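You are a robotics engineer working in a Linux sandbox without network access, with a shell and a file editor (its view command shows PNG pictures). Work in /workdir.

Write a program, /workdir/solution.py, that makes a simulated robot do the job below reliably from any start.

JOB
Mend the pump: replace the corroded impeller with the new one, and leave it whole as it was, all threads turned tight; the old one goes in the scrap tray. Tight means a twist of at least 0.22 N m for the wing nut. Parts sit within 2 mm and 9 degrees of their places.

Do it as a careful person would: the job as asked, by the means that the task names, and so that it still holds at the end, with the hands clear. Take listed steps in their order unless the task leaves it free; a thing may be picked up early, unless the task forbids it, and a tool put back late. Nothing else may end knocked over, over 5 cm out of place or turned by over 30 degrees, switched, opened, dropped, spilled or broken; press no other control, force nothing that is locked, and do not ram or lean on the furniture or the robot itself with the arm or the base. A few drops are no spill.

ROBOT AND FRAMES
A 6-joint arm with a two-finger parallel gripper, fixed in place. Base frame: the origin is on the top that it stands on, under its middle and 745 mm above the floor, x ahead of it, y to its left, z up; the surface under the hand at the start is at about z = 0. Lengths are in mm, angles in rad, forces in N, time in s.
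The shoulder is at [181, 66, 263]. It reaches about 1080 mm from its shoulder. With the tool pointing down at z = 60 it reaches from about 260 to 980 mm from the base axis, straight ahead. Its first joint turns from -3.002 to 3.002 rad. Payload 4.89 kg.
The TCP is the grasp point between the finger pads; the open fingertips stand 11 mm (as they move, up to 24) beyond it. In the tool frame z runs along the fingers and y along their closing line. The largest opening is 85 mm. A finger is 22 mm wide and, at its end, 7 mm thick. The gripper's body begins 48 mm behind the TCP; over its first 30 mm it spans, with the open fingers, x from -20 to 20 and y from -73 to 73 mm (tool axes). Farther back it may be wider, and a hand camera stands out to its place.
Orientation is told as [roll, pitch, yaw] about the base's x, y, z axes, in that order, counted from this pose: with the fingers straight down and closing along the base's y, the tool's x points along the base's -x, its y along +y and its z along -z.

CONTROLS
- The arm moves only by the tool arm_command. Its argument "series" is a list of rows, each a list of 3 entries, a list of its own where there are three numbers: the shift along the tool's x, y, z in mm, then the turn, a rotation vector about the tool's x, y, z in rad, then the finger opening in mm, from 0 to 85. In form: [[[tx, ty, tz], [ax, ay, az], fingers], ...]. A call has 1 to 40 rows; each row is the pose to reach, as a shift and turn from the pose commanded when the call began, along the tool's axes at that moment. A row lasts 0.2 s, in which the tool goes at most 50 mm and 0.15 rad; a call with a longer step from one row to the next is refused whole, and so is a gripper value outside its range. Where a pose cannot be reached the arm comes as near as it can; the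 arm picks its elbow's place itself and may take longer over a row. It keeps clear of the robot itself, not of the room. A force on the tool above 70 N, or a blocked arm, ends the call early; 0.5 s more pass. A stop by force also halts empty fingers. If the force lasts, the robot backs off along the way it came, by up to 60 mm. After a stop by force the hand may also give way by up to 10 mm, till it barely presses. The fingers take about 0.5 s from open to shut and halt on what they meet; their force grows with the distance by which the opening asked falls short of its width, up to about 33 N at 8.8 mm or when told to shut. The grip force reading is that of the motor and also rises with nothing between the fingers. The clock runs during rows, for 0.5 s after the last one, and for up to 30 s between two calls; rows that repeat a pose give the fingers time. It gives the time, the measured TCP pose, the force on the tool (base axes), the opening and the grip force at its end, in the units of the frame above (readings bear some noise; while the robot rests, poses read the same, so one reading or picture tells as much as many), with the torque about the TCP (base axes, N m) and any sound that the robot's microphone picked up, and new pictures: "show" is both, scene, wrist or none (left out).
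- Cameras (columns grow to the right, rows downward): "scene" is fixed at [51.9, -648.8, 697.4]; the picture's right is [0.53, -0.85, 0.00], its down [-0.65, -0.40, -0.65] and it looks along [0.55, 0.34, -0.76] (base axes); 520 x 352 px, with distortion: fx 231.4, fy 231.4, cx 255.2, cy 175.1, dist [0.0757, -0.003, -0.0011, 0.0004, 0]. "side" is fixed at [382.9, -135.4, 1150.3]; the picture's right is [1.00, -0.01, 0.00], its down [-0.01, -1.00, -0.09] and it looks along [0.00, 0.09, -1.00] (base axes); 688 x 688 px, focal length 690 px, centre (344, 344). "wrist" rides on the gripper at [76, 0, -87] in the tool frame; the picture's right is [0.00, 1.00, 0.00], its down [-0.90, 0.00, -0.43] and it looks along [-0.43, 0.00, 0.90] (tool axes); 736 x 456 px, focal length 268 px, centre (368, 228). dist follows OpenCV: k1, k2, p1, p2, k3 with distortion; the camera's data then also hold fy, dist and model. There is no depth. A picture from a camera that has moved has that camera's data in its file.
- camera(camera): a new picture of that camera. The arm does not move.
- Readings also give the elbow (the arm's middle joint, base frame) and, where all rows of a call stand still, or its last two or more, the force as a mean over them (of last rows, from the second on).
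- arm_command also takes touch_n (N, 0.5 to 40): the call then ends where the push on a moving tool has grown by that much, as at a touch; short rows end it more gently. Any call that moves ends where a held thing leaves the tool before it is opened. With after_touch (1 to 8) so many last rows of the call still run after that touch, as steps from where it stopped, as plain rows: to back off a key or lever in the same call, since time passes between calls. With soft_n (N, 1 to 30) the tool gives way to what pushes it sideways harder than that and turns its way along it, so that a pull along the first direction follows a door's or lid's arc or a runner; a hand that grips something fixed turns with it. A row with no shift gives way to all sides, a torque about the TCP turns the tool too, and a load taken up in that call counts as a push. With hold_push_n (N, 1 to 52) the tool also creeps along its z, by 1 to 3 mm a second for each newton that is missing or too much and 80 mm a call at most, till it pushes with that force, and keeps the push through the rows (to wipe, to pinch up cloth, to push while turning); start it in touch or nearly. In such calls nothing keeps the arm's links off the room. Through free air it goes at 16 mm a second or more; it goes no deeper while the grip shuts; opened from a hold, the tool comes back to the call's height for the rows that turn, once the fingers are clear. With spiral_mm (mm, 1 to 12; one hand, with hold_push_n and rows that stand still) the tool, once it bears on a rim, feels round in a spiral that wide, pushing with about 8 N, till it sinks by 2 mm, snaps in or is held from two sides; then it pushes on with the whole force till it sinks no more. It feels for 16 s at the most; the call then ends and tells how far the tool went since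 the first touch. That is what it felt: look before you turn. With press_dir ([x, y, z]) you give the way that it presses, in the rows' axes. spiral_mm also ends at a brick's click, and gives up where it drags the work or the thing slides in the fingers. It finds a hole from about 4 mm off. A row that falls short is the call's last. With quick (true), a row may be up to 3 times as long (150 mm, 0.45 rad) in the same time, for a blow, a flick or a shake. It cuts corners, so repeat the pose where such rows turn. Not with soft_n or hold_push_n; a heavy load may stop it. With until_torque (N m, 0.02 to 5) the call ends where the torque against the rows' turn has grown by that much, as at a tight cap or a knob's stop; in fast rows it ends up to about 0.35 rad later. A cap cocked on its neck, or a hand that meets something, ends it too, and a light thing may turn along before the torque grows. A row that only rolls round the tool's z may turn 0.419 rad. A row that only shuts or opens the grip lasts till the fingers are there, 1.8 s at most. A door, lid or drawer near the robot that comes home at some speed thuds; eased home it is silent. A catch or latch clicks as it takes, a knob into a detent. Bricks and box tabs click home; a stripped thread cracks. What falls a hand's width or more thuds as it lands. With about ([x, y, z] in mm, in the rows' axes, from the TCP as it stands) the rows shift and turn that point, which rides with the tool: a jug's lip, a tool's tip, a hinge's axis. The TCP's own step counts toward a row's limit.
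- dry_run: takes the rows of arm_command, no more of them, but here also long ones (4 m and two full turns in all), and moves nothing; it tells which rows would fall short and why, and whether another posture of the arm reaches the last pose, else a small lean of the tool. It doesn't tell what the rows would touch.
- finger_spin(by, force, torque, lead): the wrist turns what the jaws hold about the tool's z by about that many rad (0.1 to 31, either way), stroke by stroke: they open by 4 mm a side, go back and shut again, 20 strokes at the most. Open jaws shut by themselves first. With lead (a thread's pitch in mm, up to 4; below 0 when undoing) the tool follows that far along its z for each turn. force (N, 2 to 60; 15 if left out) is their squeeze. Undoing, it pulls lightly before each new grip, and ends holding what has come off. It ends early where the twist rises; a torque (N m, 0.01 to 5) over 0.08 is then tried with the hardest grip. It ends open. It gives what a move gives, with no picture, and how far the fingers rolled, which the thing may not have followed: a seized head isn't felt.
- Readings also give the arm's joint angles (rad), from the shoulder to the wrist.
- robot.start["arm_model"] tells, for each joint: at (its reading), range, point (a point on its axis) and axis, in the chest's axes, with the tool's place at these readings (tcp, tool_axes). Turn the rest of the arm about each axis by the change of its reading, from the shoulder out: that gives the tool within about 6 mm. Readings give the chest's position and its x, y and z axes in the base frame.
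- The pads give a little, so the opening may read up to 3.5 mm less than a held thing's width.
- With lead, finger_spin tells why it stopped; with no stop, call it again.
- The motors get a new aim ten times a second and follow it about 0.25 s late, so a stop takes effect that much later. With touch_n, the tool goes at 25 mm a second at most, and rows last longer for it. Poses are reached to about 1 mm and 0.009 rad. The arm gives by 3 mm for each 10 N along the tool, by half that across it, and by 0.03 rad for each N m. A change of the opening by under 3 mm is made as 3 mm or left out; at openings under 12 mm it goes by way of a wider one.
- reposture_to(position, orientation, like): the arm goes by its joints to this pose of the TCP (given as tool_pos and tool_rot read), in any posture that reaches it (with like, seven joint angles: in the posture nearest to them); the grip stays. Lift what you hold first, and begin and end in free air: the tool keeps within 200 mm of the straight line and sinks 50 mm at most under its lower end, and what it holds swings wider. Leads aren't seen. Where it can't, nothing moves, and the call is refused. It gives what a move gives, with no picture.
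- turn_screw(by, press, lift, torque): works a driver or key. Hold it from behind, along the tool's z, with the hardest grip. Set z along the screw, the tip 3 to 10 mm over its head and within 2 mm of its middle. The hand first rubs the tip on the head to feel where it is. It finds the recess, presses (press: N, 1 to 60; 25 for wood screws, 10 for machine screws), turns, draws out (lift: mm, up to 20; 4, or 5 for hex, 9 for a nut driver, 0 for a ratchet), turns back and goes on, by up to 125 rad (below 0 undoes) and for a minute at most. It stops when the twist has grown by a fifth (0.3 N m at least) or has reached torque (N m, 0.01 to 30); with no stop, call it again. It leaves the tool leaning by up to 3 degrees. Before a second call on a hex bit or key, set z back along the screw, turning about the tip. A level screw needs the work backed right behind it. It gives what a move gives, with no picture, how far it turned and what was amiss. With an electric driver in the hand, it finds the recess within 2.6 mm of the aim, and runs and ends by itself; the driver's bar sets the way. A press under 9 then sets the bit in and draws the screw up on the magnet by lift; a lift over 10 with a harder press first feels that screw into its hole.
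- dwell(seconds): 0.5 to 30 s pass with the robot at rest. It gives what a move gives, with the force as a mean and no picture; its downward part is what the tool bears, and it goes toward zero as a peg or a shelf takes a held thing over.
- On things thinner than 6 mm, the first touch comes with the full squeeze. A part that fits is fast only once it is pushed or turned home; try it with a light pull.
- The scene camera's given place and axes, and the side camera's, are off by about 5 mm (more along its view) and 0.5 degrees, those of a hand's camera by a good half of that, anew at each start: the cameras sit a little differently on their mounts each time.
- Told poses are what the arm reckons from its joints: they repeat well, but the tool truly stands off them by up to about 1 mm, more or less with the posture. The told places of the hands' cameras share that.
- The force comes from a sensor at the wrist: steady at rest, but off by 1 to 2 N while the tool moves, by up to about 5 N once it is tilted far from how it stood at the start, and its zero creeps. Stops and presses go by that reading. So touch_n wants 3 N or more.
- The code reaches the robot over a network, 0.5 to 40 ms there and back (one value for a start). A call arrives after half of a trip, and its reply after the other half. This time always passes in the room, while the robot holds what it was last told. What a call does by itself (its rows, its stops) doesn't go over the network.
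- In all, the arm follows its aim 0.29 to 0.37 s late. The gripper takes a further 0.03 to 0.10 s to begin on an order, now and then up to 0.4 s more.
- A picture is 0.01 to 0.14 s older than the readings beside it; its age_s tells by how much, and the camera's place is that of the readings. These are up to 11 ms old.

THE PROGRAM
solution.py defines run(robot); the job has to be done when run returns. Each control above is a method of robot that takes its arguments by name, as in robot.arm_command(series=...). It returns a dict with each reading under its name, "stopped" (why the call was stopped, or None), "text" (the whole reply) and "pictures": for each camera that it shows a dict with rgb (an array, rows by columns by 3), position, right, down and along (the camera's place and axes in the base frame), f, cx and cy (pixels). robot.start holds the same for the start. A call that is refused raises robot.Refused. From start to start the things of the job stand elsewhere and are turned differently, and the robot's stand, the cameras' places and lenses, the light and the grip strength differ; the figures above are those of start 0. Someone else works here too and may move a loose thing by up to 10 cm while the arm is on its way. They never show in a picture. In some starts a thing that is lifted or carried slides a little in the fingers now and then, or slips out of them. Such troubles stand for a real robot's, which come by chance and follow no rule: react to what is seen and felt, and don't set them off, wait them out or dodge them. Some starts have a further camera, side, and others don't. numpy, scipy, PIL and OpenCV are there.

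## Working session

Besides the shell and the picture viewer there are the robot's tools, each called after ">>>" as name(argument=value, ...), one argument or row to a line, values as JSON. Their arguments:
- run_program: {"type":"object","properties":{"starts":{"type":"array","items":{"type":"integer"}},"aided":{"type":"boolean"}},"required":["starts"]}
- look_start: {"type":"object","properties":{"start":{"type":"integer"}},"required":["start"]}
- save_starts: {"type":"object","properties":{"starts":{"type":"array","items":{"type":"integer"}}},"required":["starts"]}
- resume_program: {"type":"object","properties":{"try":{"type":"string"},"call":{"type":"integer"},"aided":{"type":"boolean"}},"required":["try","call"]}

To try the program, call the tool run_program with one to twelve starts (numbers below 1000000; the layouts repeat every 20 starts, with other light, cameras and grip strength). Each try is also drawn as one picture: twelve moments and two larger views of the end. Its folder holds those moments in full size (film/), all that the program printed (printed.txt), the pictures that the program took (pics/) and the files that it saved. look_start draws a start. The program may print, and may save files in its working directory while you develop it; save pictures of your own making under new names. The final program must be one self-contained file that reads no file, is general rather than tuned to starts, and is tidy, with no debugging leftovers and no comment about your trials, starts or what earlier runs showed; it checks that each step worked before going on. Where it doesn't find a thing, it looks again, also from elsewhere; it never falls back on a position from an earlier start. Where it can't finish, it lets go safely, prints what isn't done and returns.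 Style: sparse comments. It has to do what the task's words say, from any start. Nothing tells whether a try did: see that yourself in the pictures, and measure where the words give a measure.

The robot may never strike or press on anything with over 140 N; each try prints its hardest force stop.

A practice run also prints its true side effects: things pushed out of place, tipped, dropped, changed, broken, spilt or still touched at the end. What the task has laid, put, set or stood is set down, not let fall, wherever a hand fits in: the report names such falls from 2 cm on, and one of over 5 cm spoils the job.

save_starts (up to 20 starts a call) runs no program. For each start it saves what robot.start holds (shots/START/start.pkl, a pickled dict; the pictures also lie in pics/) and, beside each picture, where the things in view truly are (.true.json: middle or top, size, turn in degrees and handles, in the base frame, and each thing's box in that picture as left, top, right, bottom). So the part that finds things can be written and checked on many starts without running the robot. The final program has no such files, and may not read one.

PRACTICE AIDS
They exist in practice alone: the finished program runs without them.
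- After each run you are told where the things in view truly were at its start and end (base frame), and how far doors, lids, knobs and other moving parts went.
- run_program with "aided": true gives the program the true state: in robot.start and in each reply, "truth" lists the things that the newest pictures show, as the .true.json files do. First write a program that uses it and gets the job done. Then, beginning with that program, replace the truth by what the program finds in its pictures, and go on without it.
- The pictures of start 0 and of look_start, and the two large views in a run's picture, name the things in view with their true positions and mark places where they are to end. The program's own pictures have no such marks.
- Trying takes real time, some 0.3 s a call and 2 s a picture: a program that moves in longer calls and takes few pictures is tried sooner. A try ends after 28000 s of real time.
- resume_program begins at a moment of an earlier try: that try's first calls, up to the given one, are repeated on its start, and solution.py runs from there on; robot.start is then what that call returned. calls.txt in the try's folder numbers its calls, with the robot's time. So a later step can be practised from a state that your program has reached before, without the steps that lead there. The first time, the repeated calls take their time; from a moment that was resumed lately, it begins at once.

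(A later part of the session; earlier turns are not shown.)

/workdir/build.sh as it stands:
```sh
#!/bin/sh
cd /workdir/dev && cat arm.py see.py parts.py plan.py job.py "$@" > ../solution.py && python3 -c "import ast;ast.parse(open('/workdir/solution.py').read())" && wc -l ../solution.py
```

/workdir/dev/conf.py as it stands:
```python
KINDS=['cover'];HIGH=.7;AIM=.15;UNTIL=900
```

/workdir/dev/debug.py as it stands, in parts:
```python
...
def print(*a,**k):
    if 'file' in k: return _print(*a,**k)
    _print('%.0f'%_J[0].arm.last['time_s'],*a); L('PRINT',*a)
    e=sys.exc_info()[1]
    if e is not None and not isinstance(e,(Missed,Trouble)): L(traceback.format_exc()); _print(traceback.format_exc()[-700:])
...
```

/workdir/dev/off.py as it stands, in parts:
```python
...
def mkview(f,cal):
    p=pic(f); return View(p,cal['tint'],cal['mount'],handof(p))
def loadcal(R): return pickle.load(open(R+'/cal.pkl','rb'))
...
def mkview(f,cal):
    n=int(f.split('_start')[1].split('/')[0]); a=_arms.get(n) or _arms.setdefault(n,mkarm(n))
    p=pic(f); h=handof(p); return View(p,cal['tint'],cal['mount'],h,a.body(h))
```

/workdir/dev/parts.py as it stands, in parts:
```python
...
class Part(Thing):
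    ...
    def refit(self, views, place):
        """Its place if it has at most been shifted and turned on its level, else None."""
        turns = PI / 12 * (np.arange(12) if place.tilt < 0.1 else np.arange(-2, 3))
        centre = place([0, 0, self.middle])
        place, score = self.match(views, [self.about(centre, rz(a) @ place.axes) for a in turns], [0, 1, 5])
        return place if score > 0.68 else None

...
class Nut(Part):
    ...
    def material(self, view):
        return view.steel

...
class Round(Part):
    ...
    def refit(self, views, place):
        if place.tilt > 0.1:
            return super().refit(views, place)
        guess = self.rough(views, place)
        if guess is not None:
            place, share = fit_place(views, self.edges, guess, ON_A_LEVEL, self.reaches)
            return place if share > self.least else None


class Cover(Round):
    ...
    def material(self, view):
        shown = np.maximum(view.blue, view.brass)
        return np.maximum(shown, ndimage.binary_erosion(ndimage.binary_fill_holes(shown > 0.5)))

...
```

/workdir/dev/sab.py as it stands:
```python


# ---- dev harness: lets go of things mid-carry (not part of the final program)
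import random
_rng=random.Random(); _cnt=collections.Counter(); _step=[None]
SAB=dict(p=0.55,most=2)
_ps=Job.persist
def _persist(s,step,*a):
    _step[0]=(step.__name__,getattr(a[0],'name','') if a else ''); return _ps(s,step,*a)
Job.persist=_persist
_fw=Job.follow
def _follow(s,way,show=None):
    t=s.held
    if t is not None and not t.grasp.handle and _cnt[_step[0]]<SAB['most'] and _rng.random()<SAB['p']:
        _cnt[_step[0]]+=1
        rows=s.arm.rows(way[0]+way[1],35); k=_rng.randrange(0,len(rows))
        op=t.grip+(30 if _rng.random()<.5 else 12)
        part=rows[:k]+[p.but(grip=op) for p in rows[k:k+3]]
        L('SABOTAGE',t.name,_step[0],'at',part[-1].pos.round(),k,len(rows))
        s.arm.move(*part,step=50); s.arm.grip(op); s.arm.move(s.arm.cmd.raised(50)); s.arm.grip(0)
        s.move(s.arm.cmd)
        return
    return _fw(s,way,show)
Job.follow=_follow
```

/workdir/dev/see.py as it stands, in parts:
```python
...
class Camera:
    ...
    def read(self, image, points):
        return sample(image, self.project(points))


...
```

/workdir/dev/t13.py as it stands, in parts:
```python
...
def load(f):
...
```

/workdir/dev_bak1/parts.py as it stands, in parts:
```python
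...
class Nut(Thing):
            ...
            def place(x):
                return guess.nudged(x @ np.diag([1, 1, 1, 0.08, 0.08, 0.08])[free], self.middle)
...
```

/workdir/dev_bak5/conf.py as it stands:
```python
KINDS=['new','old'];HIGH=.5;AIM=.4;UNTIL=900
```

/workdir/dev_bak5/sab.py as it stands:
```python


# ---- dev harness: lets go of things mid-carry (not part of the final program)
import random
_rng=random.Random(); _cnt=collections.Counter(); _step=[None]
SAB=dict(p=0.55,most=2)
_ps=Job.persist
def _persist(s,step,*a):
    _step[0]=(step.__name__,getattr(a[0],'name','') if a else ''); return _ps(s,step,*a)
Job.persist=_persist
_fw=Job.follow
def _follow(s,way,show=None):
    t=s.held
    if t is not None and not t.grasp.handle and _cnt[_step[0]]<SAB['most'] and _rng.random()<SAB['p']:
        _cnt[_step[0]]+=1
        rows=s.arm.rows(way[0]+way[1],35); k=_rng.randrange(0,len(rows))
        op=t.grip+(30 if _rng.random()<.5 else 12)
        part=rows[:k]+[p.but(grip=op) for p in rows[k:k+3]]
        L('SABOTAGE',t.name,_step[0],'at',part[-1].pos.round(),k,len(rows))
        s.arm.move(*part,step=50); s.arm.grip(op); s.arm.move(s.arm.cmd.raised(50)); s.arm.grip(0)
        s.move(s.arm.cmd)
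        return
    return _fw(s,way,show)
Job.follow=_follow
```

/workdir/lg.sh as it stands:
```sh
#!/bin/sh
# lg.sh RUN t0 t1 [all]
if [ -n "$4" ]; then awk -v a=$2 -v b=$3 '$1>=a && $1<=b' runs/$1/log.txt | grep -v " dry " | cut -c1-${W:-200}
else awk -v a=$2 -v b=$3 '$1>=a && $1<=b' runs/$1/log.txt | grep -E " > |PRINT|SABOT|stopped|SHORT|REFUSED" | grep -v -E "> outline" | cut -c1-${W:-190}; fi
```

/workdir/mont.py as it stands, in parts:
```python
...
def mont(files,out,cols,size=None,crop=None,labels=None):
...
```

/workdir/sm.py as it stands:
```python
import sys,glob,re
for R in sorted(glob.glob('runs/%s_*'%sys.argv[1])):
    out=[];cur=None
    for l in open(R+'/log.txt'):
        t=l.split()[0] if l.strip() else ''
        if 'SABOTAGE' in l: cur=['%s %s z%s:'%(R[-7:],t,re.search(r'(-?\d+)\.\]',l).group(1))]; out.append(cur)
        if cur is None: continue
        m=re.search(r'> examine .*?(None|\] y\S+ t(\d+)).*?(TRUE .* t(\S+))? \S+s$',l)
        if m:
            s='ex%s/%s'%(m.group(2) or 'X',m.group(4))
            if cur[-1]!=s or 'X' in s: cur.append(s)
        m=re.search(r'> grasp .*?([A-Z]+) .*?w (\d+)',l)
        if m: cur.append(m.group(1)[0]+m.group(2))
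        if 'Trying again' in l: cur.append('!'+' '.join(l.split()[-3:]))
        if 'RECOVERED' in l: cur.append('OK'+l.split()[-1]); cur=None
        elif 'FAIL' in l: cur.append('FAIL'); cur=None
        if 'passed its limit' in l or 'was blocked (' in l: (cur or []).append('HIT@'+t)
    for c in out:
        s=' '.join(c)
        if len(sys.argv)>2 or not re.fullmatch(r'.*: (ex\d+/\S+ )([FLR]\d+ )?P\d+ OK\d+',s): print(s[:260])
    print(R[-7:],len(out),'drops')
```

```bash
cd /workdir && grep "> pump" runs/037_start19/log.txt runs/037_start16/log.txt; W=215 ./lg.sh 037_start19 515 662 all | grep -v "match\|outline\|look_" | cut -c1-215; echo; W=215 ./lg.sh 037_start16 345 490 all | grep -v "match\|outline\|look_"; grep SABOT runs/037_start1/log.txt | tail -1;  grep SABOT runs/037_start13/log.txt | tail -1; grep "> pump" runs/037_start1/log.txt runs/037_start13/log.txt
```

```text
runs/037_start19/log.txt:  34.9 #22   > pump [362.1, -203.5, 0.0] y-45.1 t0 TRUE [361.6, -203.4, 176.0] y-45.0 t0
runs/037_start16/log.txt:  38.0 #24   > pump [161.6, -450.0, 0.0] y-90.1 t0 TRUE [162.0, -450.0, 176.0] y-90.0 t0
 519.0 #176 SABOTAGE cover at [ 362. -204.  240.] 14 20
 519.0 #177 _loop/_drop 17  [362.1, -203.3, 239.3] [-0.0, -0.0, -0.78] w 52.5 F [0.0, -0.9, 0.0] Tz 0.02    
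 523.2 #178 _loop/_drop 3  [362.1, -203.7, 239.2] [0.0, -0.0, -0.78] w 52.5 F [0.13, -0.85, -0.06] Tz 0.02    
 524.4 #179 _loop/_drop 2  [361.7, -203.4, 289.1] [0.0, -0.0, -0.78] w 52.5 F [-0.1, -0.4, -0.4] Tz 0.0    
 525.4 #180 _loop/_drop 3  [361.8, -203.4, 289.0] [0.0, -0.0, -0.78] w 0.0 F [0.3, -0.42, -0.35] Tz 0.0    
 527.0 #181 _loop/_drop 1  [361.8, -203.4, 289.0] [0.0, -0.0, -0.78] w 0.0 F [0.31, -0.41, -0.41] Tz 0.01    
 527.7 #182 _loop/_drop 0 {'seconds': 2} [361.8, -203.4, 289.0] [0.0, -0.0, -0.78] w 0.0 F [0.3, -0.43, -0.37] Tz 0.0    
 544.5 #188   > candidates cover [[386.0, -448.0, 27.0]] 3.2s
 560.4 #194   > examine cover [389.3, -428.0, 52.4] y120.2 t179 TRUE [375.0, -424.0, 26.0] y73.0 t180 17.8s
 560.4 #194   > examine cover [389.3, -428.0, 52.4] y120.2 t179 TRUE [375.0, -424.0, 26.0] y73.0 t180 18.9s
 560.4 #196 fetch/take 23  [330.2, -408.7, 114.1] [-0.01, 0.0, -0.31] w 38.9 F [0.2, -0.3, 0.3] Tz 0.03    d050_take
 586.5 #196   > refit cover [375.7, -435.3, 52.4] y109.8 t179 TRUE [375.0, -424.0, 26.0] y73.0 t180 0.1s
 586.5 #197 fetch/take 3  [330.2, -408.7, 114.2] [-0.01, 0.0, -0.31] w 38.9 F [0.17, -0.29, 0.23] Tz 0.03    
 587.9 #198 fetch/take 2  [330.1, -408.6, 154.6] [-0.01, 0.0, -0.31] w 38.9 F [-0.3, -0.9, -0.4] Tz 0.01    
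 588.9 #198 PRINT Trying again: the cover wasn't where it had been seen
 588.9 #200 fetch/take 7  [321.1, -405.6, 113.8] [-0.01, 0.0, -0.49] w 38.9 F [0.5, -0.2, 0.3] Tz 0.02    d051_take
 592.2 #200   > refit cover [361.8, -433.1, 52.4] y104.4 t179 TRUE [375.0, -424.0, 26.0] y73.0 t180 0.1s
 592.2 #201 fetch/take 3  [321.1, -405.6, 113.9] [-0.01, -0.0, -0.49] w 38.9 F [0.31, -0.06, 0.41] Tz 0.01    
 593.6 #202 fetch/take 1  [321.2, -405.2, 153.7] [-0.01, -0.0, -0.49] w 38.9 F [0.2, -0.4, -0.5] Tz 0.01    
 594.4 #202 PRINT Trying again: the cover wasn't where it had been seen
 594.4 #204 fetch/take 7  [309.9, -398.6, 114.0] [-0.0, 0.0, -0.58] w 38.9 F [0.4, -0.4, 0.1] Tz 0.03    d052_take
 598.3 #204   > refit cover None TRUE [375.0, -424.0, 26.0] y73.0 t180 0.1s
 598.3 #205 fetch/take 3  [309.8, -398.6, 114.0] [-0.0, 0.0, -0.58] w 38.9 F [0.12, -0.12, -0.01] Tz 0.04    
 599.6 #206 fetch/take 1  [310.5, -397.8, 154.3] [-0.0, 0.0, -0.58] w 38.9 F [-0.2, -0.2, -0.7] Tz 0.01    
 600.4 #206 PRINT Trying again: the cover wasn't where it had been seen
 613.6 #212   > candidates cover [[390.0, -432.0, 27.0]] 2.6s
 629.4 #218   > examine cover [389.3, -428.2, 52.6] y53.8 t178 TRUE [375.0, -424.0, 26.0] y73.0 t180 15.2s
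 629.4 #218   > examine cover [389.3, -428.2, 52.6] y53.8 t178 TRUE [375.0, -424.0, 26.0] y73.0 t180 16.4s
 629.4 #220 fetch/take 23  [329.8, -409.6, 115.7] [0.0, 0.0, -0.31] w 39.1 F [0.1, -1.1, 0.1] Tz 0.03    d059_take
 652.3 #220   > refit cover [375.8, -427.3, 52.6] y50.3 t178 TRUE [375.0, -424.0, 26.0] y73.0 t180 0.1s
 652.3 #221 fetch/take 3  [329.8, -409.6, 115.8] [0.0, 0.0, -0.31] w 39.1 F [0.06, -0.93, 0.17] Tz 0.03    
 653.6 #222 fetch/take 1  [329.7, -409.6, 156.4] [0.0, 0.0, -0.31] w 39.1 F [0.4, -0.8, -0.4] Tz 0.01    
 654.4 #222 PRINT Trying again: the cover wasn't where it had been seen
 654.4 #224 fetch/take 7  [317.5, -404.9, 115.5] [0.0, -0.0, -0.36] w 39.1 F [-0.2, -1.0, -0.5] Tz 0.03    d060_take
 658.0 #224   > refit cover [362.5, -425.0, 52.6] y47.5 t178 TRUE [375.0, -424.0, 26.0] y73.0 t180 0.1s
 658.0 #225 fetch/take 3  [317.5, -404.9, 115.6] [0.0, -0.0, -0.36] w 39.1 F [-0.4, -0.96, -0.63] Tz 0.02    
 659.4 #226 fetch/take 1  [317.0, -405.8, 155.2] [0.0, -0.0, -0.36] w 39.1 F [-0.8, -0.2, -0.8] Tz 0.02    
 660.2 #226 PRINT Trying again: the cover wasn't where it had been seen
 660.2 #228 fetch/take 7  [305.8, -399.5, 115.0] [0.01, -0.0, -0.42] w 39.1 F [-0.3, -0.9, 0.1] Tz 0.03    d061_take

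 346.1 #96 SABOTAGE cover at [ 213. -499.  239.] 18 28
 346.1 #97 _loop/_drop 21  [212.5, -498.6, 239.3] [0.0, -0.0, -1.43] w 70.3 F [-0.5, -0.1, 0.0] Tz -0.01  thud  
 351.1 #98 _loop/_drop 3  [212.7, -498.6, 239.2] [0.0, -0.0, -1.43] w 70.3 F [-0.53, -0.17, 0.27] Tz -0.02    
 352.3 #99 _loop/_drop 2  [212.9, -498.7, 289.0] [0.0, -0.0, -1.43] w 70.3 F [-0.3, 0.4, -0.2] Tz -0.02    
 353.4 #100 _loop/_drop 3  [212.6, -498.9, 289.9] [0.0, -0.0, -1.43] w 0.0 F [-0.5, 0.07, 0.06] Tz -0.02    
 355.0 #101 _loop/_drop 1  [212.6, -498.9, 289.9] [0.0, -0.0, -1.43] w 0.0 F [-0.54, 0.01, 0.12] Tz -0.02    
 355.9 #102 _loop/_drop 0 {'seconds': 2} [212.6, -498.9, 289.9] [0.0, -0.0, -1.43] w 0.0 F [-0.52, 0.03, 0.12] Tz -0.02    
 372.7 #108   > candidates cover [[294.0, -490.0, 27.0]] 2.3s
 387.6 #115   > examine cover [277.3, -490.3, 55.0] y103.6 t151 TRUE [286.0, -484.0, 27.0] y24.0 t150 15.0s
 387.6 #115   > examine cover [277.3, -490.3, 55.0] y103.6 t151 TRUE [286.0, -484.0, 27.0] y24.0 t150 15.8s
 387.6 #117 fetch/take 32  [295.8, -450.5, 133.9] [0.41, 0.51, -2.76] w 37.2 F [-1.91, 0.68, 0.89] Tz -0.03    d023_take
 411.0 #117   > refit cover [307.8, -494.8, 55.0] y-176.6 t151 TRUE [286.0, -484.0, 27.0] y24.0 t150 0.1s
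 411.0 #118 fetch/take 3  [295.8, -450.5, 133.9] [0.41, 0.51, -2.76] w 37.2 F [-2.09, 0.61, 0.58] Tz -0.03    
 412.4 #119 fetch/take 1  [273.1, -442.3, 166.5] [0.41, 0.51, -2.76] w 37.2 F [-2.2, 0.9, 0.2] Tz -0.05    
 413.3 #119 PRINT Trying again: the cover wasn't where it had been seen
 413.3 #119 PRINT Trying again: the cover lay out of the fingers' reach
 427.0 #125   > candidates cover [[286.0, -490.0, 27.0]] 2.9s
 443.6 #132   > examine cover [277.2, -490.2, 55.0] y104.1 t150 TRUE [286.0, -484.0, 27.0] y24.0 t150 15.9s
 443.6 #132   > examine cover [277.2, -490.2, 55.0] y104.1 t150 TRUE [286.0, -484.0, 27.0] y24.0 t150 16.9s
 443.6 #134 fetch/take 32  [295.6, -450.5, 134.9] [0.41, 0.51, -2.76] w 37.2 F [-2.07, 0.58, 0.96] Tz 0.0    d030_take
 468.2 #134   > refit cover [306.6, -495.3, 55.0] y177.4 t150 TRUE [286.0, -484.0, 27.0] y24.0 t150 0.1s
 468.2 #135 fetch/take 3  [295.6, -450.5, 135.0] [0.41, 0.51, -2.76] w 37.2 F [-2.3, 0.54, 0.71] Tz -0.01    
 469.6 #136 fetch/take 1  [272.5, -442.1, 167.0] [0.41, 0.51, -2.76] w 37.2 F [-1.9, 0.5, 0.8] Tz -0.02    
 470.5 #136 PRINT Trying again: the cover wasn't where it had been seen
 470.5 #138 fetch/take 40  [275.5, -397.4, 141.8] [0.01, -0.0, 0.67] w 37.2 F [-0.3, -0.1, 0.1] Tz -0.01    
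 479.6 #139 fetch/take 17  [275.7, -386.3, 131.5] [-0.42, 0.59, 1.42] w 37.2 F [-1.7, 0.5, 0.9] Tz 0.11    
 483.7 #140 fetch/take 2 {'touch_n': 8} [275.7, -386.2, 131.5] [-0.42, 0.59, 1.42] w 37.2 F [-1.86, 0.44, 0.76] Tz 0.13    d031_take
 484.7 #140   > refit cover [282.8, -506.4, 55.0] y-163.7 t150 TRUE [286.0, -484.0, 27.0] y24.0 t150 0.1s
 484.7 #141 fetch/take 3  [275.7, -386.2, 131.5] [-0.42, 0.59, 1.42] w 37.2 F [-1.86, 0.44, 0.8] Tz 0.13    
 486.1 #142 fetch/take 1  [266.8, -370.4, 151.6] [-0.42, 0.59, 1.42] w 37.2 F [-1.3, 0.3, 0.2] Tz 0.08   SHORT 
 486.9 #142 PRINT Trying again: the cover wasn't where it had been seen
 486.9 #142 PRINT Trying again: the cover lay out of the fingers' reach
 626.0 #208 SABOTAGE cover at [ 341. -212.  276.] 0 0
 806.9 #290 SABOTAGE cover at [ 180. -485.  255.] 0 0
runs/037_start1/log.txt:  32.9 #22   > pump [326.5, -168.5, 0.0] y-45.1 t0 TRUE [326.6, -168.4, 176.0] y-45.0 t0
runs/037_start13/log.txt:  34.7 #22   > pump [211.0, -501.0, 0.0] y-90.1 t0 TRUE [212.0, -500.0, 176.0] y-90.0 t0
```

```bash
cd /workdir && cat > dev/t17.py <<'EOF'
exec(open('/workdir/dev/off.py').read())
ims=[]
for R,tag,pos,after in (('037_start19','d050_take',None,None),('037_start19','d051_take',None,None),('037_start16','d023_take',None,None),('037_start16','d031_take',None,None)):
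    R='/workdir/runs/'+R; cal=loadcal(R); v=mkview(R+'/'+tag+'.png',cal); c=Cover('c')
    ims.append(v.picture['rgb']); ims.append(np.dstack([c.material(v)*255,v.clear*90,v.clear*90]).astype(np.uint8))
mont(ims,'/workdir/v/a.png',4,(460,285))
EOF
python3 dev/t17.py
```

```text
(no output)
```

View /workdir/v/a.png

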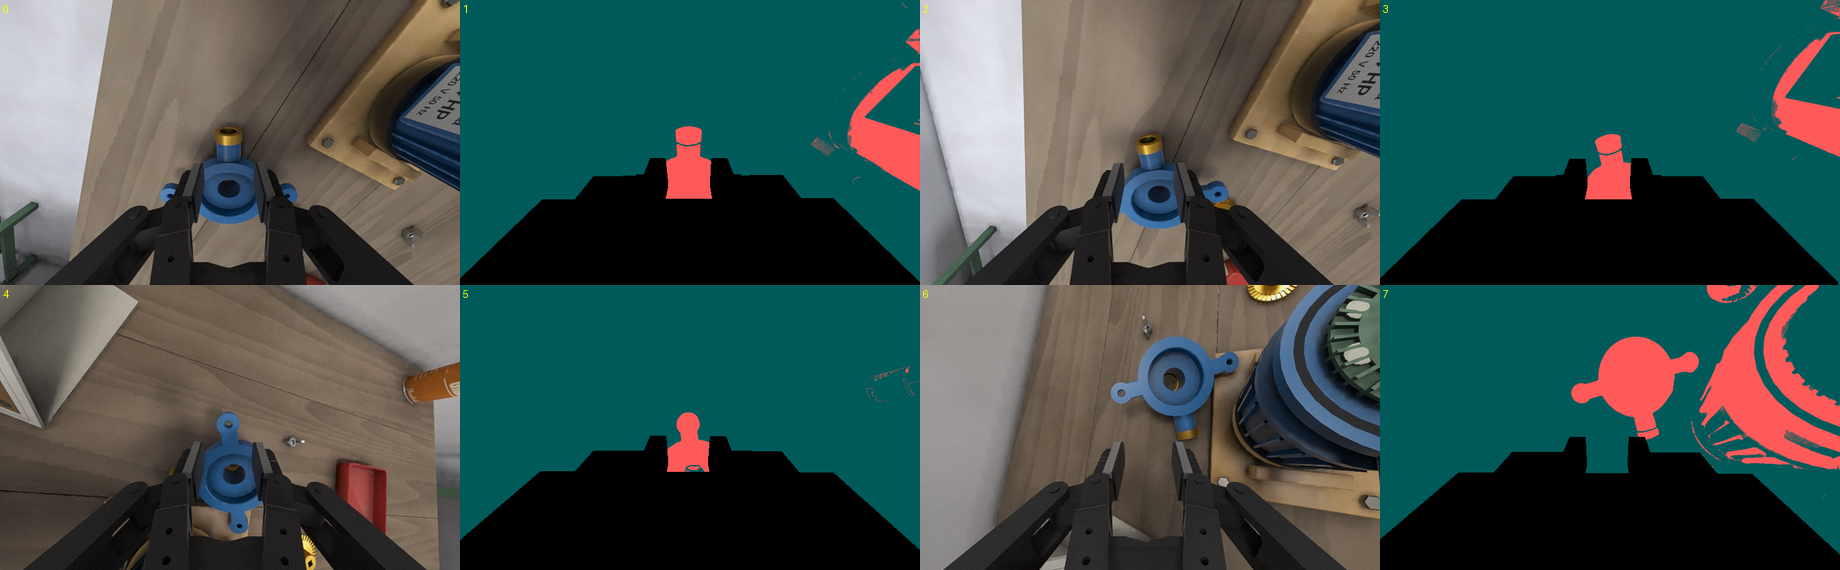

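```bash
cd /workdir && cat > /tmp/e5.py <<'EOF'
import sys; sys.path.insert(0,'/workdir/dev'); from ed import ed
ed('parts.py',
'''        if place.tilt > 0.1:
            return super().refit(views, place)
''','''        if place.tilt > 0.1:
            in_sight = views[0].read(views[0].clear, place(self.points)).mean() > 0.75
            return super().refit(views, place) if in_sight else None
''')
EOF
python3 /tmp/e5.py; grep SABOT runs/037_start19/log.txt; python3 - <<'EOF'
import json,glob
last=None
for f in sorted(glob.glob('/workdir/runs/037_start19/d*.json')):
    T=json.loads(json.load(open(f))['truth'])
    s=[(o['name'],o.get('centre',o.get('top')),o.get('tilt')) for o in T if o['name'] in('scrap tray inside','new impeller','pump cover')]
    if len(s)==3 and s!=last: print(f[-24:],s); last=s
EOF
```

```text
 333.4 #94 SABOTAGE cover at [ 362. -204.  239.] 13 19
 450.8 #146 SABOTAGE cover at [ 442. -351.  234.] 4 20
 519.0 #176 SABOTAGE cover at [ 362. -204.  240.] 14 20
start19/d000_survey.json [('new impeller', [476.0, -365.0, 13.0], 0), ('pump cover', [351.0, -214.0, 176.0], 0), ('scrap tray inside', [665.0, -361.0, 4.0], None)]
7_start19/d014_take.json [('new impeller', [476.0, -365.0, 13.0], 0), ('pump cover', [502.0, -536.0, 26.0], 0), ('scrap tray inside', [665.0, -361.0, 4.0], None)]
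t19/d017_look_round.json [('new impeller', [476.0, -365.0, 13.0], 0), ('pump cover', [650.0, -317.0, 40.0], 14), ('scrap tray inside', [710.0, -397.0, 4.0], None)]
t19/d026_look_round.json [('new impeller', [476.0, -365.0, 13.0], 0), ('pump cover', [554.0, -520.0, 26.0], 0), ('scrap tray inside', [710.0, -397.0, 4.0], None)]
t19/d035_look_round.json [('new impeller', [476.0, -365.0, 13.0], 0), ('pump cover', [452.0, -494.0, 26.0], 0), ('scrap tray inside', [710.0, -397.0, 4.0], None)]
t19/d044_look_round.json [('new impeller', [498.0, -374.0, 13.0], 0), ('pump cover', [375.0, -424.0, 26.0], 180), ('scrap tray inside', [710.0, -397.0, 4.0], None)]
```

```bash
cd /workdir && echo "KINDS=['nut'];HIGH=.5;AIM=.25;UNTIL=800" > dev/conf.py; ./build.sh debug.py loop.py conf.py
```

```text
2127 ../solution.py
```

>>> run_program(
  starts=[2,4,8,10,11,13,14,15,16,17,18,12],
  aided=true,
)

```text
start 2: the program ran to its end; ended at 927 s after 328 calls; force stops 0; side effects: none; picture: runs/038_start2/film.png
truly, at the start (base frame, mm): new impeller middle [618.0, -286.0, 13.0], turned 178.0 degrees; pump cover middle [351.0, -356.0, 176.0], turned -45.0 degrees; wing nut middle [314.0, -297.0, 171.0], turned -45.0 degrees; wing nut middle [410.0, -393.0, 171.0], turned -45.0 degrees; corroded impeller middle [362.0, -345.0, 165.0], turned -45.0 degrees; scrap tray inside top [665.0, -502.0, 4.0], turned -45.0 degrees
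truly, at the end (base frame, mm): new impeller middle [618.0, -286.0, 13.0], turned 178.0 degrees; pump cover middle [351.0, -356.0, 176.0], turned -45.0 degrees; wing nut middle [314.0, -297.0, 171.0], turned -45.0 degrees; wing nut middle [473.0, -558.0, 11.0], turned 115.0 degrees; corroded impeller middle [362.0, -345.0, 165.0], turned -45.0 degrees; scrap tray inside top [665.0, -502.0, 4.0], turned -45.0 degrees; scrap tray middle [665.0, -502.0, 14.0], turned -45.0 degrees
150 Trying again: the first wing nut slipped out
208 Trying again: the first wing nut slipped out
631 Trying again: the first wing nut slipped out
904 END nut 4

start 4: the program ran to its end; ended at 1273 s after 536 calls; force stops 0; side effects: none; picture: runs/038_start4/film.png
truly, at the start (base frame, mm): new impeller middle [473.0, -306.0, 13.0], turned -54.0 degrees; pump cover middle [281.0, -285.0, 176.0], turned -45.0 degrees; wing nut middle [243.0, -226.0, 171.0], turned -45.0 degrees; wing nut middle [339.0, -322.0, 171.0], turned -45.0 degrees; corroded impeller middle [291.0, -274.0, 165.0], turned -45.0 degrees; scrap tray inside top [594.0, -431.0, 4.0], turned -45.0 degrees
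truly, at the end (base frame, mm): new impeller middle [473.0, -306.0, 13.0], turned -54.0 degrees; pump cover middle [281.0, -285.0, 176.0], turned -45.0 degrees; wing nut middle [243.0, -226.0, 171.0], turned -45.0 degrees; wing nut middle [404.0, -491.0, 11.0], turned 112.0 degrees; corroded impeller middle [291.0, -274.0, 165.0], turned -45.0 degrees; scrap tray inside top [594.0, -431.0, 4.0], turned -45.0 degrees; scrap tray middle [594.0, -431.0, 14.0], turned -45.0 degrees
1250 END nut 2

start 8: the program ran to its end; ended at 986 s after 345 calls; force stops 0; side effects: none; picture: runs/038_start8/film.png
truly, at the start (base frame, mm): new impeller middle [353.0, -374.0, 13.0], turned -135.0 degrees; pump cover middle [245.0, -250.0, 176.0], turned -45.0 degrees; wing nut middle [208.0, -191.0, 171.0], turned -45.0 degrees; wing nut middle [304.0, -287.0, 171.0], turned -45.0 degrees; corroded impeller middle [256.0, -239.0, 165.0], turned -45.0 degrees; scrap tray inside top [559.0, -396.0, 4.0], turned -45.0 degrees
truly, at the end (base frame, mm): new impeller middle [353.0, -374.0, 13.0], turned -135.0 degrees; pump cover middle [245.0, -250.0, 176.0], turned -45.0 degrees; wing nut middle [208.0, -191.0, 171.0], turned -45.0 degrees; wing nut middle [495.0, -211.0, 11.0], turned 138.0 degrees; corroded impeller middle [256.0, -239.0, 165.0], turned -45.0 degrees; scrap tray inside top [559.0, -396.0, 4.0], turned -45.0 degrees; scrap tray middle [559.0, -396.0, 14.0], turned -45.0 degrees
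580 Trying again: the fingers hold something other than the first wing nut
637 Trying again: the first wing nut slipped out
833 Trying again: the first wing nut wasn't where it had been seen
963 END nut 4

start 10: the program ran to its end; ended at 913 s after 325 calls; force stops 0; side effects: none; picture: runs/038_start10/film.png
truly, at the start (base frame, mm): new impeller middle [408.0, -413.0, 13.0], turned -56.0 degrees; pump cover middle [281.0, -285.0, 176.0], turned -45.0 degrees; wing nut middle [243.0, -226.0, 171.0], turned -45.0 degrees; wing nut middle [339.0, -322.0, 171.0], turned -45.0 degrees; corroded impeller middle [291.0, -274.0, 165.0], turned -45.0 degrees; scrap tray inside top [566.0, -359.0, 4.0], turned 90.0 degrees
truly, at the end (base frame, mm): new impeller middle [408.0, -413.0, 13.0], turned -56.0 degrees; pump cover middle [281.0, -285.0, 176.0], turned -45.0 degrees; wing nut middle [447.0, -554.0, 11.0], turned -66.0 degrees; wing nut middle [339.0, -322.0, 171.0], turned -45.0 degrees; corroded impeller middle [291.0, -274.0, 165.0], turned -45.0 degrees; scrap tray inside top [566.0, -359.0, 4.0], turned 90.0 degrees; scrap tray middle [566.0, -359.0, 14.0], turned 90.0 degrees
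270 Trying again: the second wing nut slipped out
610 Trying again: the second wing nut slipped out
889 END nut 5

start 11: the program ran to its end; ended at 866 s after 323 calls; force stops 0; side effects: none; picture: runs/038_start11/film.png
truly, at the start (base frame, mm): new impeller middle [639.0, -296.0, 13.0], turned -65.0 degrees; pump cover middle [422.0, -285.0, 176.0], turned -45.0 degrees; wing nut middle [385.0, -226.0, 171.0], turned -45.0 degrees; wing nut middle [481.0, -323.0, 171.0], turned -45.0 degrees; corroded impeller middle [433.0, -274.0, 165.0], turned -45.0 degrees; scrap tray inside top [735.0, -431.0, 4.0], turned -45.0 degrees; pump leaflet middle [383.0, 162.0, 133.0], turned -52.0 degrees
truly, at the end (base frame, mm): new impeller middle [639.0, -296.0, 13.0], turned -65.0 degrees; pump cover middle [422.0, -285.0, 176.0], turned -45.0 degrees; wing nut middle [385.0, -226.0, 171.0], turned -45.0 degrees; wing nut middle [530.0, -519.0, 11.0], turned -59.0 degrees; corroded impeller middle [433.0, -274.0, 165.0], turned -45.0 degrees; scrap tray inside top [735.0, -431.0, 4.0], turned -45.0 degrees; scrap tray middle [735.0, -431.0, 14.0], turned -45.0 degrees
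394 Trying again: the first wing nut didn't come off
787 Trying again: the first wing nut wasn't where it had been seen
839 END nut 5

start 13: the program ran to its end; ended at 949 s after 336 calls; force stops 0; side effects: none; picture: runs/038_start13/film.png
truly, at the start (base frame, mm): new impeller middle [190.0, -701.0, 13.0], turned -157.0 degrees; pump cover middle [197.0, -500.0, 176.0], turned -90.0 degrees; wing nut middle [212.0, -432.0, 171.0], turned -90.0 degrees; wing nut middle [212.0, -568.0, 171.0], turned -90.0 degrees; corroded impeller middle [212.0, -500.0, 165.0], turned -90.0 degrees; scrap tray inside top [351.0, -610.0, 4.0], turned -95.0 degrees
truly, at the end (base frame, mm): new impeller middle [190.0, -701.0, 13.0], turned -157.0 degrees; pump cover middle [197.0, -500.0, 176.0], turned -90.0 degrees; wing nut middle [212.0, -432.0, 171.0], turned -90.0 degrees; wing nut middle [312.0, -768.0, 11.0], turned 99.0 degrees; corroded impeller middle [212.0, -500.0, 165.0], turned -90.0 degrees; scrap tray inside top [351.0, -610.0, 4.0], turned -95.0 degrees; scrap tray middle [351.0, -610.0, 14.0], turned -95.0 degrees
350 Trying again: the first wing nut slipped out
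614 Trying again: the first wing nut wasn't where it had been seen
925 END nut 5

start 14: the program ran to its end; ended at 939 s after 344 calls; force stops 0; side effects: none; picture: runs/038_start14/film.png
truly, at the start (base frame, mm): new impeller middle [447.0, -341.0, 13.0], turned -70.0 degrees; pump cover middle [316.0, -179.0, 176.0], turned -45.0 degrees; wing nut middle [279.0, -120.0, 171.0], turned -45.0 degrees; wing nut middle [375.0, -216.0, 171.0], turned -45.0 degrees; corroded impeller middle [327.0, -168.0, 165.0], turned -45.0 degrees; scrap tray inside top [629.0, -325.0, 4.0], turned -45.0 degrees
truly, at the end (base frame, mm): new impeller middle [447.0, -341.0, 13.0], turned -70.0 degrees; pump cover middle [316.0, -179.0, 176.0], turned -45.0 degrees; wing nut middle [279.0, -120.0, 171.0], turned -45.0 degrees; wing nut middle [567.0, -112.0, 11.0], turned -28.0 degrees; corroded impeller middle [327.0, -168.0, 165.0], turned -45.0 degrees; scrap tray inside top [629.0, -325.0, 4.0], turned -45.0 degrees; scrap tray middle [629.0, -325.0, 14.0], turned -45.0 degrees
425 Trying again: the first wing nut slipped out
915 END nut 7

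start 15: the program ran to its end; ended at 826 s after 304 calls; force stops 0; side effects: none; picture: runs/038_start15/film.png
truly, at the start (base frame, mm): new impeller middle [126.0, -619.0, 13.0], turned -114.0 degrees; pump cover middle [197.0, -500.0, 176.0], turned -90.0 degrees; wing nut middle [212.0, -432.0, 171.0], turned -90.0 degrees; wing nut middle [212.0, -568.0, 171.0], turned -90.0 degrees; corroded impeller middle [212.0, -500.0, 165.0], turned -90.0 degrees; scrap tray inside top [274.0, -667.0, 4.0], turned 7.0 degrees
truly, at the end (base frame, mm): new impeller middle [126.0, -619.0, 13.0], turned -114.0 degrees; pump cover middle [197.0, -500.0, 176.0], turned -90.0 degrees; wing nut middle [448.0, -543.0, 11.0], turned -66.0 degrees; wing nut middle [212.0, -568.0, 171.0], turned -90.0 degrees; corroded impeller middle [212.0, -500.0, 165.0], turned -90.0 degrees; scrap tray inside top [274.0, -667.0, 4.0], turned 7.0 degrees; scrap tray middle [274.0, -667.0, 14.0], turned 7.0 degrees
249 Trying again: the second wing nut wasn't where it had been seen
802 END nut 5

start 16: the program ran to its end; ended at 1111 s after 425 calls; force stops 0; side effects: none; picture: runs/038_start16/film.png
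truly, at the start (base frame, mm): new impeller middle [166.0, -649.0, 13.0], turned -151.0 degrees; pump cover middle [147.0, -450.0, 176.0], turned -90.0 degrees; wing nut middle [162.0, -382.0, 171.0], turned -90.0 degrees; wing nut middle [162.0, -518.0, 171.0], turned -90.0 degrees; corroded impeller middle [162.0, -450.0, 165.0], turned -90.0 degrees; scrap tray inside top [265.0, -775.0, 4.0], turned -90.0 degrees
truly, at the end (base frame, mm): new impeller middle [166.0, -649.0, 13.0], turned -151.0 degrees; pump cover middle [147.0, -450.0, 176.0], turned -90.0 degrees; wing nut middle [162.0, -382.0, 171.0], turned -90.0 degrees; wing nut middle [346.0, -607.0, 11.0], turned 104.0 degrees; corroded impeller middle [162.0, -450.0, 165.0], turned -90.0 degrees; scrap tray inside top [265.0, -775.0, 4.0], turned -90.0 degrees; scrap tray middle [265.0, -775.0, 14.0], turned -90.0 degrees
1088 END nut 6

start 17: the program ran to its end; ended at 831 s after 299 calls; force stops 0; side effects: none; picture: runs/038_start17/film.png
truly, at the start (base frame, mm): new impeller middle [553.0, -243.0, 13.0], turned 91.0 degrees; pump cover middle [281.0, -285.0, 176.0], turned -45.0 degrees; wing nut middle [243.0, -226.0, 171.0], turned -45.0 degrees; wing nut middle [339.0, -322.0, 171.0], turned -45.0 degrees; corroded impeller middle [291.0, -274.0, 165.0], turned -45.0 degrees; scrap tray inside top [594.0, -431.0, 4.0], turned -45.0 degrees
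truly, at the end (base frame, mm): new impeller middle [553.0, -243.0, 13.0], turned 91.0 degrees; pump cover middle [281.0, -285.0, 176.0], turned -45.0 degrees; wing nut middle [243.0, -226.0, 171.0], turned -45.0 degrees; wing nut middle [667.0, -287.0, 11.0], turned 143.0 degrees; corroded impeller middle [291.0, -274.0, 165.0], turned -45.0 degrees; scrap tray inside top [594.0, -431.0, 4.0], turned -45.0 degrees; scrap tray middle [594.0, -431.0, 14.0], turned -45.0 degrees; bearing grease tin middle [944.0, -371.0, 55.0], turned -56.0 degrees
680 Trying again: the first wing nut slipped out
807 END nut 5

start 18: the program ran to its end; ended at 886 s after 331 calls; force stops 0; side effects: none; picture: runs/038_start18/film.png
truly, at the start (base frame, mm): new impeller middle [495.0, -326.0, 13.0], turned -173.0 degrees; pump cover middle [351.0, -214.0, 176.0], turned -45.0 degrees; wing nut middle [314.0, -156.0, 171.0], turned -45.0 degrees; wing nut middle [410.0, -252.0, 171.0], turned -45.0 degrees; corroded impeller middle [362.0, -204.0, 165.0], turned -45.0 degrees; scrap tray inside top [665.0, -361.0, 4.0], turned -45.0 degrees
truly, at the end (base frame, mm): new impeller middle [495.0, -326.0, 13.0], turned -173.0 degrees; pump cover middle [351.0, -214.0, 176.0], turned -45.0 degrees; wing nut middle [314.0, -156.0, 171.0], turned -45.0 degrees; wing nut middle [603.0, -180.0, 11.0], turned -32.0 degrees; corroded impeller middle [362.0, -204.0, 165.0], turned -45.0 degrees; scrap tray inside top [665.0, -361.0, 4.0], turned -45.0 degrees; scrap tray middle [665.0, -361.0, 14.0], turned -45.0 degrees
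863 END nut 5

start 12: the program ran to its end; ended at 1060 s after 487 calls; force stops 0; side effects: none; picture: runs/038_start12/film.png
truly, at the start (base frame, mm): new impeller middle [450.0, -135.0, 13.0], turned -66.0 degrees; pump cover middle [281.0, -144.0, 176.0], turned -45.0 degrees; wing nut middle [243.0, -85.0, 171.0], turned -45.0 degrees; wing nut middle [339.0, -181.0, 171.0], turned -45.0 degrees; corroded impeller middle [291.0, -133.0, 165.0], turned -45.0 degrees; scrap tray inside top [542.0, -285.0, 4.0], turned 168.0 degrees
truly, at the end (base frame, mm): new impeller middle [450.0, -135.0, 13.0], turned -66.0 degrees; pump cover middle [281.0, -144.0, 176.0], turned -45.0 degrees; wing nut middle [548.0, -25.0, 11.0], turned -19.0 degrees; wing nut middle [339.0, -181.0, 171.0], turned -45.0 degrees; corroded impeller middle [291.0, -133.0, 165.0], turned -45.0 degrees; scrap tray inside top [542.0, -286.0, 4.0], turned 168.0 degrees; scrap tray middle [542.0, -286.0, 14.0], turned 168.0 degrees
771 Trying again: the second wing nut wasn't where it had been seen
1034 END nut 5
```

```bash
cd /workdir; python3 sm.py 038; W=200 ./lg.sh 038_start11 365 400 all | grep -v "match\|outline\|look_" | tail -22
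```

```text
start10 176.7 z246: ex80/82 R5 !nut slipped out ex0/0 P4 OK145
start10 334.1 z241: ex0/0 F15 ex0/0 P4 OK124
start10 540.2 z99: ex90/90 F33 !nut slipped out ex90/90 F33 ex0/0 P4 OK194
start10 753.9 z230: ex179/180 F15 ex0/0 P4 OK130
start10 5 drops
start11 179.7 z222: ex111/115 F33 ex0/0 P4 OK136
start11 331.0 z222: ex0/0 !didn't come off ex30/30 F15 ex0/0 P4 OK177
start11 656.0 z159: ex0/0 F15 ex0/0 P4 !had been seen ex0/0 P4 OK176
start11 5 drops
start12 185.8 z103: ex0/0 R31 ex0/0 P4 OK151
start12 477.2 z56: exX/0 ex0/0 P4 OK94
start12 582.8 z222: exX/90 exX/90 exX/0 exX/0 ex91/90 R22 !had been seen exX/90 exX/90 ex93/90 R14 ex90/90 F33 ex0/0 P4 OK446
start12 5 drops
start13 183.5 z222: ex115/115 R34 ex112/115 F33 !nut slipped out ex91/90 F33 ex0/0 P4 OK284
start13 481.0 z182: ex0/0 OK54
start13 547.0 z102: ex0/0 F33 !had been seen ex0/0 F15 ex0/0 P4 OK181
start13 3 drops
start14 331.6 z228: ex0/0 R6 !nut slipped out ex0/0 R6 ex0/0 P4 OK241
start14 715.0 z182: ex0/0 OK50
start14 779.3 z204: ex179/180 F15 ex0/0 P4 OK128
start14 6 drops
start15 184.2 z148: ex179/180 F15 !had been seen ex89/90 F33 ex0/0 P4 OK194
start15 394.1 z222: ex0/0 F15 ex0/0 P4 OK133
start15 609.3 z213: ex0/0 OK50
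start15 670.5 z222: ex36/34 F15 ex0/0 P4 OK125
start15 5 drops
start16 186.1 z84: ex90/90 F33 ex0/0 P4 OK128
start16 466.7 z222: ex89/90 R22 ex90/90 F33 ex0/0 P4 OK215
start16 767.7 z222: exX/0 exX/0 exX/0 exX/0 ex116/115 F33 ex114/115 F33 ex0/0 P4 OK312
start16 6 drops
start17 250.5 z184: ex89/90 F33 ex0/0 P4 OK138
start17 400.0 z183: ex0/0 F15 ex0/0 P4 OK135
start17 547.2 z213: ex0/0 OK53
start17 618.0 z82: ex112/115 F33 !nut slipped out ex90/90 F33 ex0/0 P4 OK184
start17 5 drops
start18 179.8 z182: exX/0 ex41/43 F15 ex0/0 P4 OK153
start18 346.7 z225: ex90/90 F33 ex0/0 P4 OK128
start18 489.2 z62: exX/0 ex0/0 P4 OK76
start18 578.9 z223: ex86/90 R30 ex88/90 F33 ex0/0 P4 OK214
start18 5 drops
_start2 358.4 z222: ex0/0 F15 ex0/0 P4 OK133
_start2 504.8 z222: ex0/0 OK55
_start2 770.6 z222: ex0/0 F15 ex0/0 P4 OK125
_start2 3 drops
_start4 182.6 z222: ex0/0 F15 ex0/0 P4 OK133
_start4 333.0 z222: exX/0 exX/0 exX/0 exX/0 exX/0 exX/0 exX/0 exX/0 exX/0 exX/0 exX/0 exX/0 exX/43 exX/0 exX/43 exX/43 exX/0 exX/0 exX/0 exX/0 exX/0 exX/0 exX/0 exX/0 ex50/43 R28 ex89/90 F33 ex0/0 P4 OK907
_start4 2 drops
_start8 182.0 z213: ex0/0 OK64
_start8 257.1 z159: ex179/180 R14 ex179/180 F15 ex0/0 P4 OK231
_start8 507.8 z261: ex67/63 F33 !first wing nut ex21/25 F33 !nut slipped out ex14/15 F33 ex0/0 P4 OK250
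_start8 772.8 z204: ex0/0 !had been seen ex0/0 F15 ex0/0 P4 OK182
_start8 4 drops
 371.8 #132   > examine first wing nut [480.8, -323.1, 164.8] y123.4 t0 TRUE [481.0, -323.0, 177.0] y123.0 t0 8.8s
 371.8 #134 unscrew/over_nut 17  [481.2, -323.1, 227.2] [-0.0, 0.0, -0.99] w 16.8 F [0.4, -0.4, 0.0] Tz 0.01    d037_over_nut
 384.7 #134   > refit first wing nut [481.3, -323.0, 164.8] y123.2 t0 TRUE [481.0, -323.0, 177.0] y123.0 t0 0.1s
 384.7 #135 take/unscrew 2  [481.5, -323.2, 220.4] [0.0, -0.0, -0.99] w 16.8 F [0.1, -0.7, -0.3] Tz 0.02    
 385.9 #136 take/unscrew 4 {'touch_n': 6} [481.5, -323.2, 200.6] [0.0, -0.0, -0.99] w 16.8 F [0.4, -0.8, -0.5] Tz 0.02    
 387.4 #137 take/unscrew 11  [481.7, -322.5, 204.1] [0.0, -0.01, 0.66] w 0.0 F [12.31, 13.23, 0.06] Tz 0.01 stopped in row 11: the held thing left the tool; the commanded pose is   
 390.4 #138 take/unscrew 3  [481.5, -322.4, 203.7] [0.0, -0.01, 0.66] w 16.5 F [0.34, -0.2, -0.11] Tz 0.01    
 392.4 #139 take/unscrew 1  [481.7, -322.5, 233.9] [0.0, -0.01, 0.66] w 20.1 F [-0.1, -0.6, -0.9] Tz 0.0    
 393.9 #139 PRINT Trying again: the first wing nut didn't come off
```

```bash
cd /workdir && grep "> pump" runs/038_start4/log.txt; W=190 ./lg.sh 038_start4 333 1080 | grep "candidates\|examine" | cut -c1-170 | head -60
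```

```text
  35.8 #22   > pump [292.1, -274.3, 0.0] y-45.0 t0 TRUE [291.6, -274.4, 176.0] y-45.0 t0
 359.1 #125   > candidates first wing nut [[100.0, -182.0, 9.0], [48.0, -186.0, 9.0], [108.0, -114.0, 9.0]] 3.0s
 374.4 #138   > examine first wing nut None TRUE [243.0, -226.0, 171.0] y-45.0 t0 9.5s
 397.3 #157   > examine first wing nut None TRUE [243.0, -226.0, 171.0] y-45.0 t0 7.7s
 414.3 #170   > examine first wing nut None TRUE [243.0, -226.0, 171.0] y-45.0 t0 5.7s
 436.0 #176   > candidates first wing nut [[76.0, -190.0, 9.0], [112.0, 54.0, 9.0]] 2.7s
 456.6 #186   > examine first wing nut None TRUE [243.0, -226.0, 171.0] y-45.0 t0 9.8s
 480.8 #208   > examine first wing nut None TRUE [243.0, -226.0, 171.0] y-45.0 t0 5.2s
 503.0 #214   > candidates first wing nut [[108.0, -190.0, 9.0], [120.0, -70.0, 9.0], [112.0, 82.0, 9.0]] 3.1s
 523.7 #225   > examine first wing nut None TRUE [243.0, -226.0, 171.0] y-45.0 t0 8.9s
 541.6 #231   > examine first wing nut None TRUE [243.0, -226.0, 171.0] y-45.0 t0 3.9s
 570.1 #241   > examine first wing nut None TRUE [243.0, -226.0, 171.0] y-45.0 t0 4.1s
 597.4 #251   > candidates first wing nut [[240.0, -318.0, 188.0], [156.0, -30.0, 9.0], [92.0, -250.0, 9.0]] 2.4s
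 610.9 #257   > examine first wing nut None TRUE [243.0, -226.0, 171.0] y-45.0 t0 6.0s
 633.7 #265   > examine first wing nut None TRUE [243.0, -226.0, 171.0] y-45.0 t0 4.8s
 651.7 #280   > examine first wing nut None TRUE [243.0, -226.0, 171.0] y-45.0 t0 6.4s
 675.9 #286   > candidates first wing nut [[600.0, 74.0, 9.0], [684.0, -10.0, 9.0]] 1.9s
 685.7 #291   > examine first wing nut None TRUE [243.0, -226.0, 171.0] y-45.0 t0 6.2s
 699.5 #295   > examine first wing nut None TRUE [335.0, -335.0, 31.0] y-145.0 t43 6.0s
 721.3 #301   > candidates first wing nut [[-16.0, -410.0, 9.0], [336.0, -338.0, 25.0]] 1.8s
 741.0 #327   > examine first wing nut None TRUE [243.0, -226.0, 171.0] y-45.0 t0 7.9s
 763.9 #333   > examine first wing nut None TRUE [335.0, -335.0, 31.0] y-145.0 t43 10.4s
 786.8 #339   > candidates first wing nut [[516.0, 158.0, 9.0]] 1.7s
 808.5 #347   > candidates first wing nut [[344.0, -322.0, 169.0]] 2.1s
 822.5 #353   > examine first wing nut None TRUE [335.0, -335.0, 31.0] y-145.0 t43 7.0s
 844.8 #359   > candidates first wing nut [[108.0, 122.0, 9.0], [96.0, -78.0, 9.0], [56.0, -266.0, 9.0]] 3.5s
 861.0 #382   > examine first wing nut None TRUE [243.0, -226.0, 171.0] y-45.0 t0 5.5s
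 883.2 #393   > examine first wing nut None TRUE [243.0, -226.0, 171.0] y-45.0 t0 4.9s
 904.2 #411   > examine first wing nut None TRUE [243.0, -226.0, 171.0] y-45.0 t0 7.6s
 921.3 #416   > candidates first wing nut [[168.0, -158.0, 9.0], [172.0, -82.0, 9.0], [172.0, -122.0, 9.0]] 1.5s
 939.5 #422   > examine first wing nut None TRUE [243.0, -226.0, 171.0] y-45.0 t0 9.2s
 964.7 #433   > examine first wing nut None TRUE [243.0, -226.0, 171.0] y-45.0 t0 8.6s
 987.3 #441   > examine first wing nut None TRUE [243.0, -226.0, 171.0] y-45.0 t0 7.4s
1010.1 #447   > candidates first wing nut [[112.0, -150.0, 9.0], [76.0, -110.0, 9.0], [332.0, -338.0, 25.0]] 2.9s
1029.8 #454   > examine first wing nut None TRUE [243.0, -226.0, 171.0] y-45.0 t0 8.5s
1045.9 #462   > examine first wing nut None TRUE [243.0, -226.0, 171.0] y-45.0 t0 4.9s
1064.7 #468   > examine first wing nut [332.4, -343.0, 22.0] y43.9 t50 TRUE [335.0, -335.0, 31.0] y-145.0 t43 9.1s
```

```bash
cd /workdir && sed -i 's/SAB=dict(p=0.55,most=2)/SAB=dict(p=0.4,most=1)/' dev/sab.py; ./build.sh debug.py sab.py
```

```text
2078 ../solution.py
```

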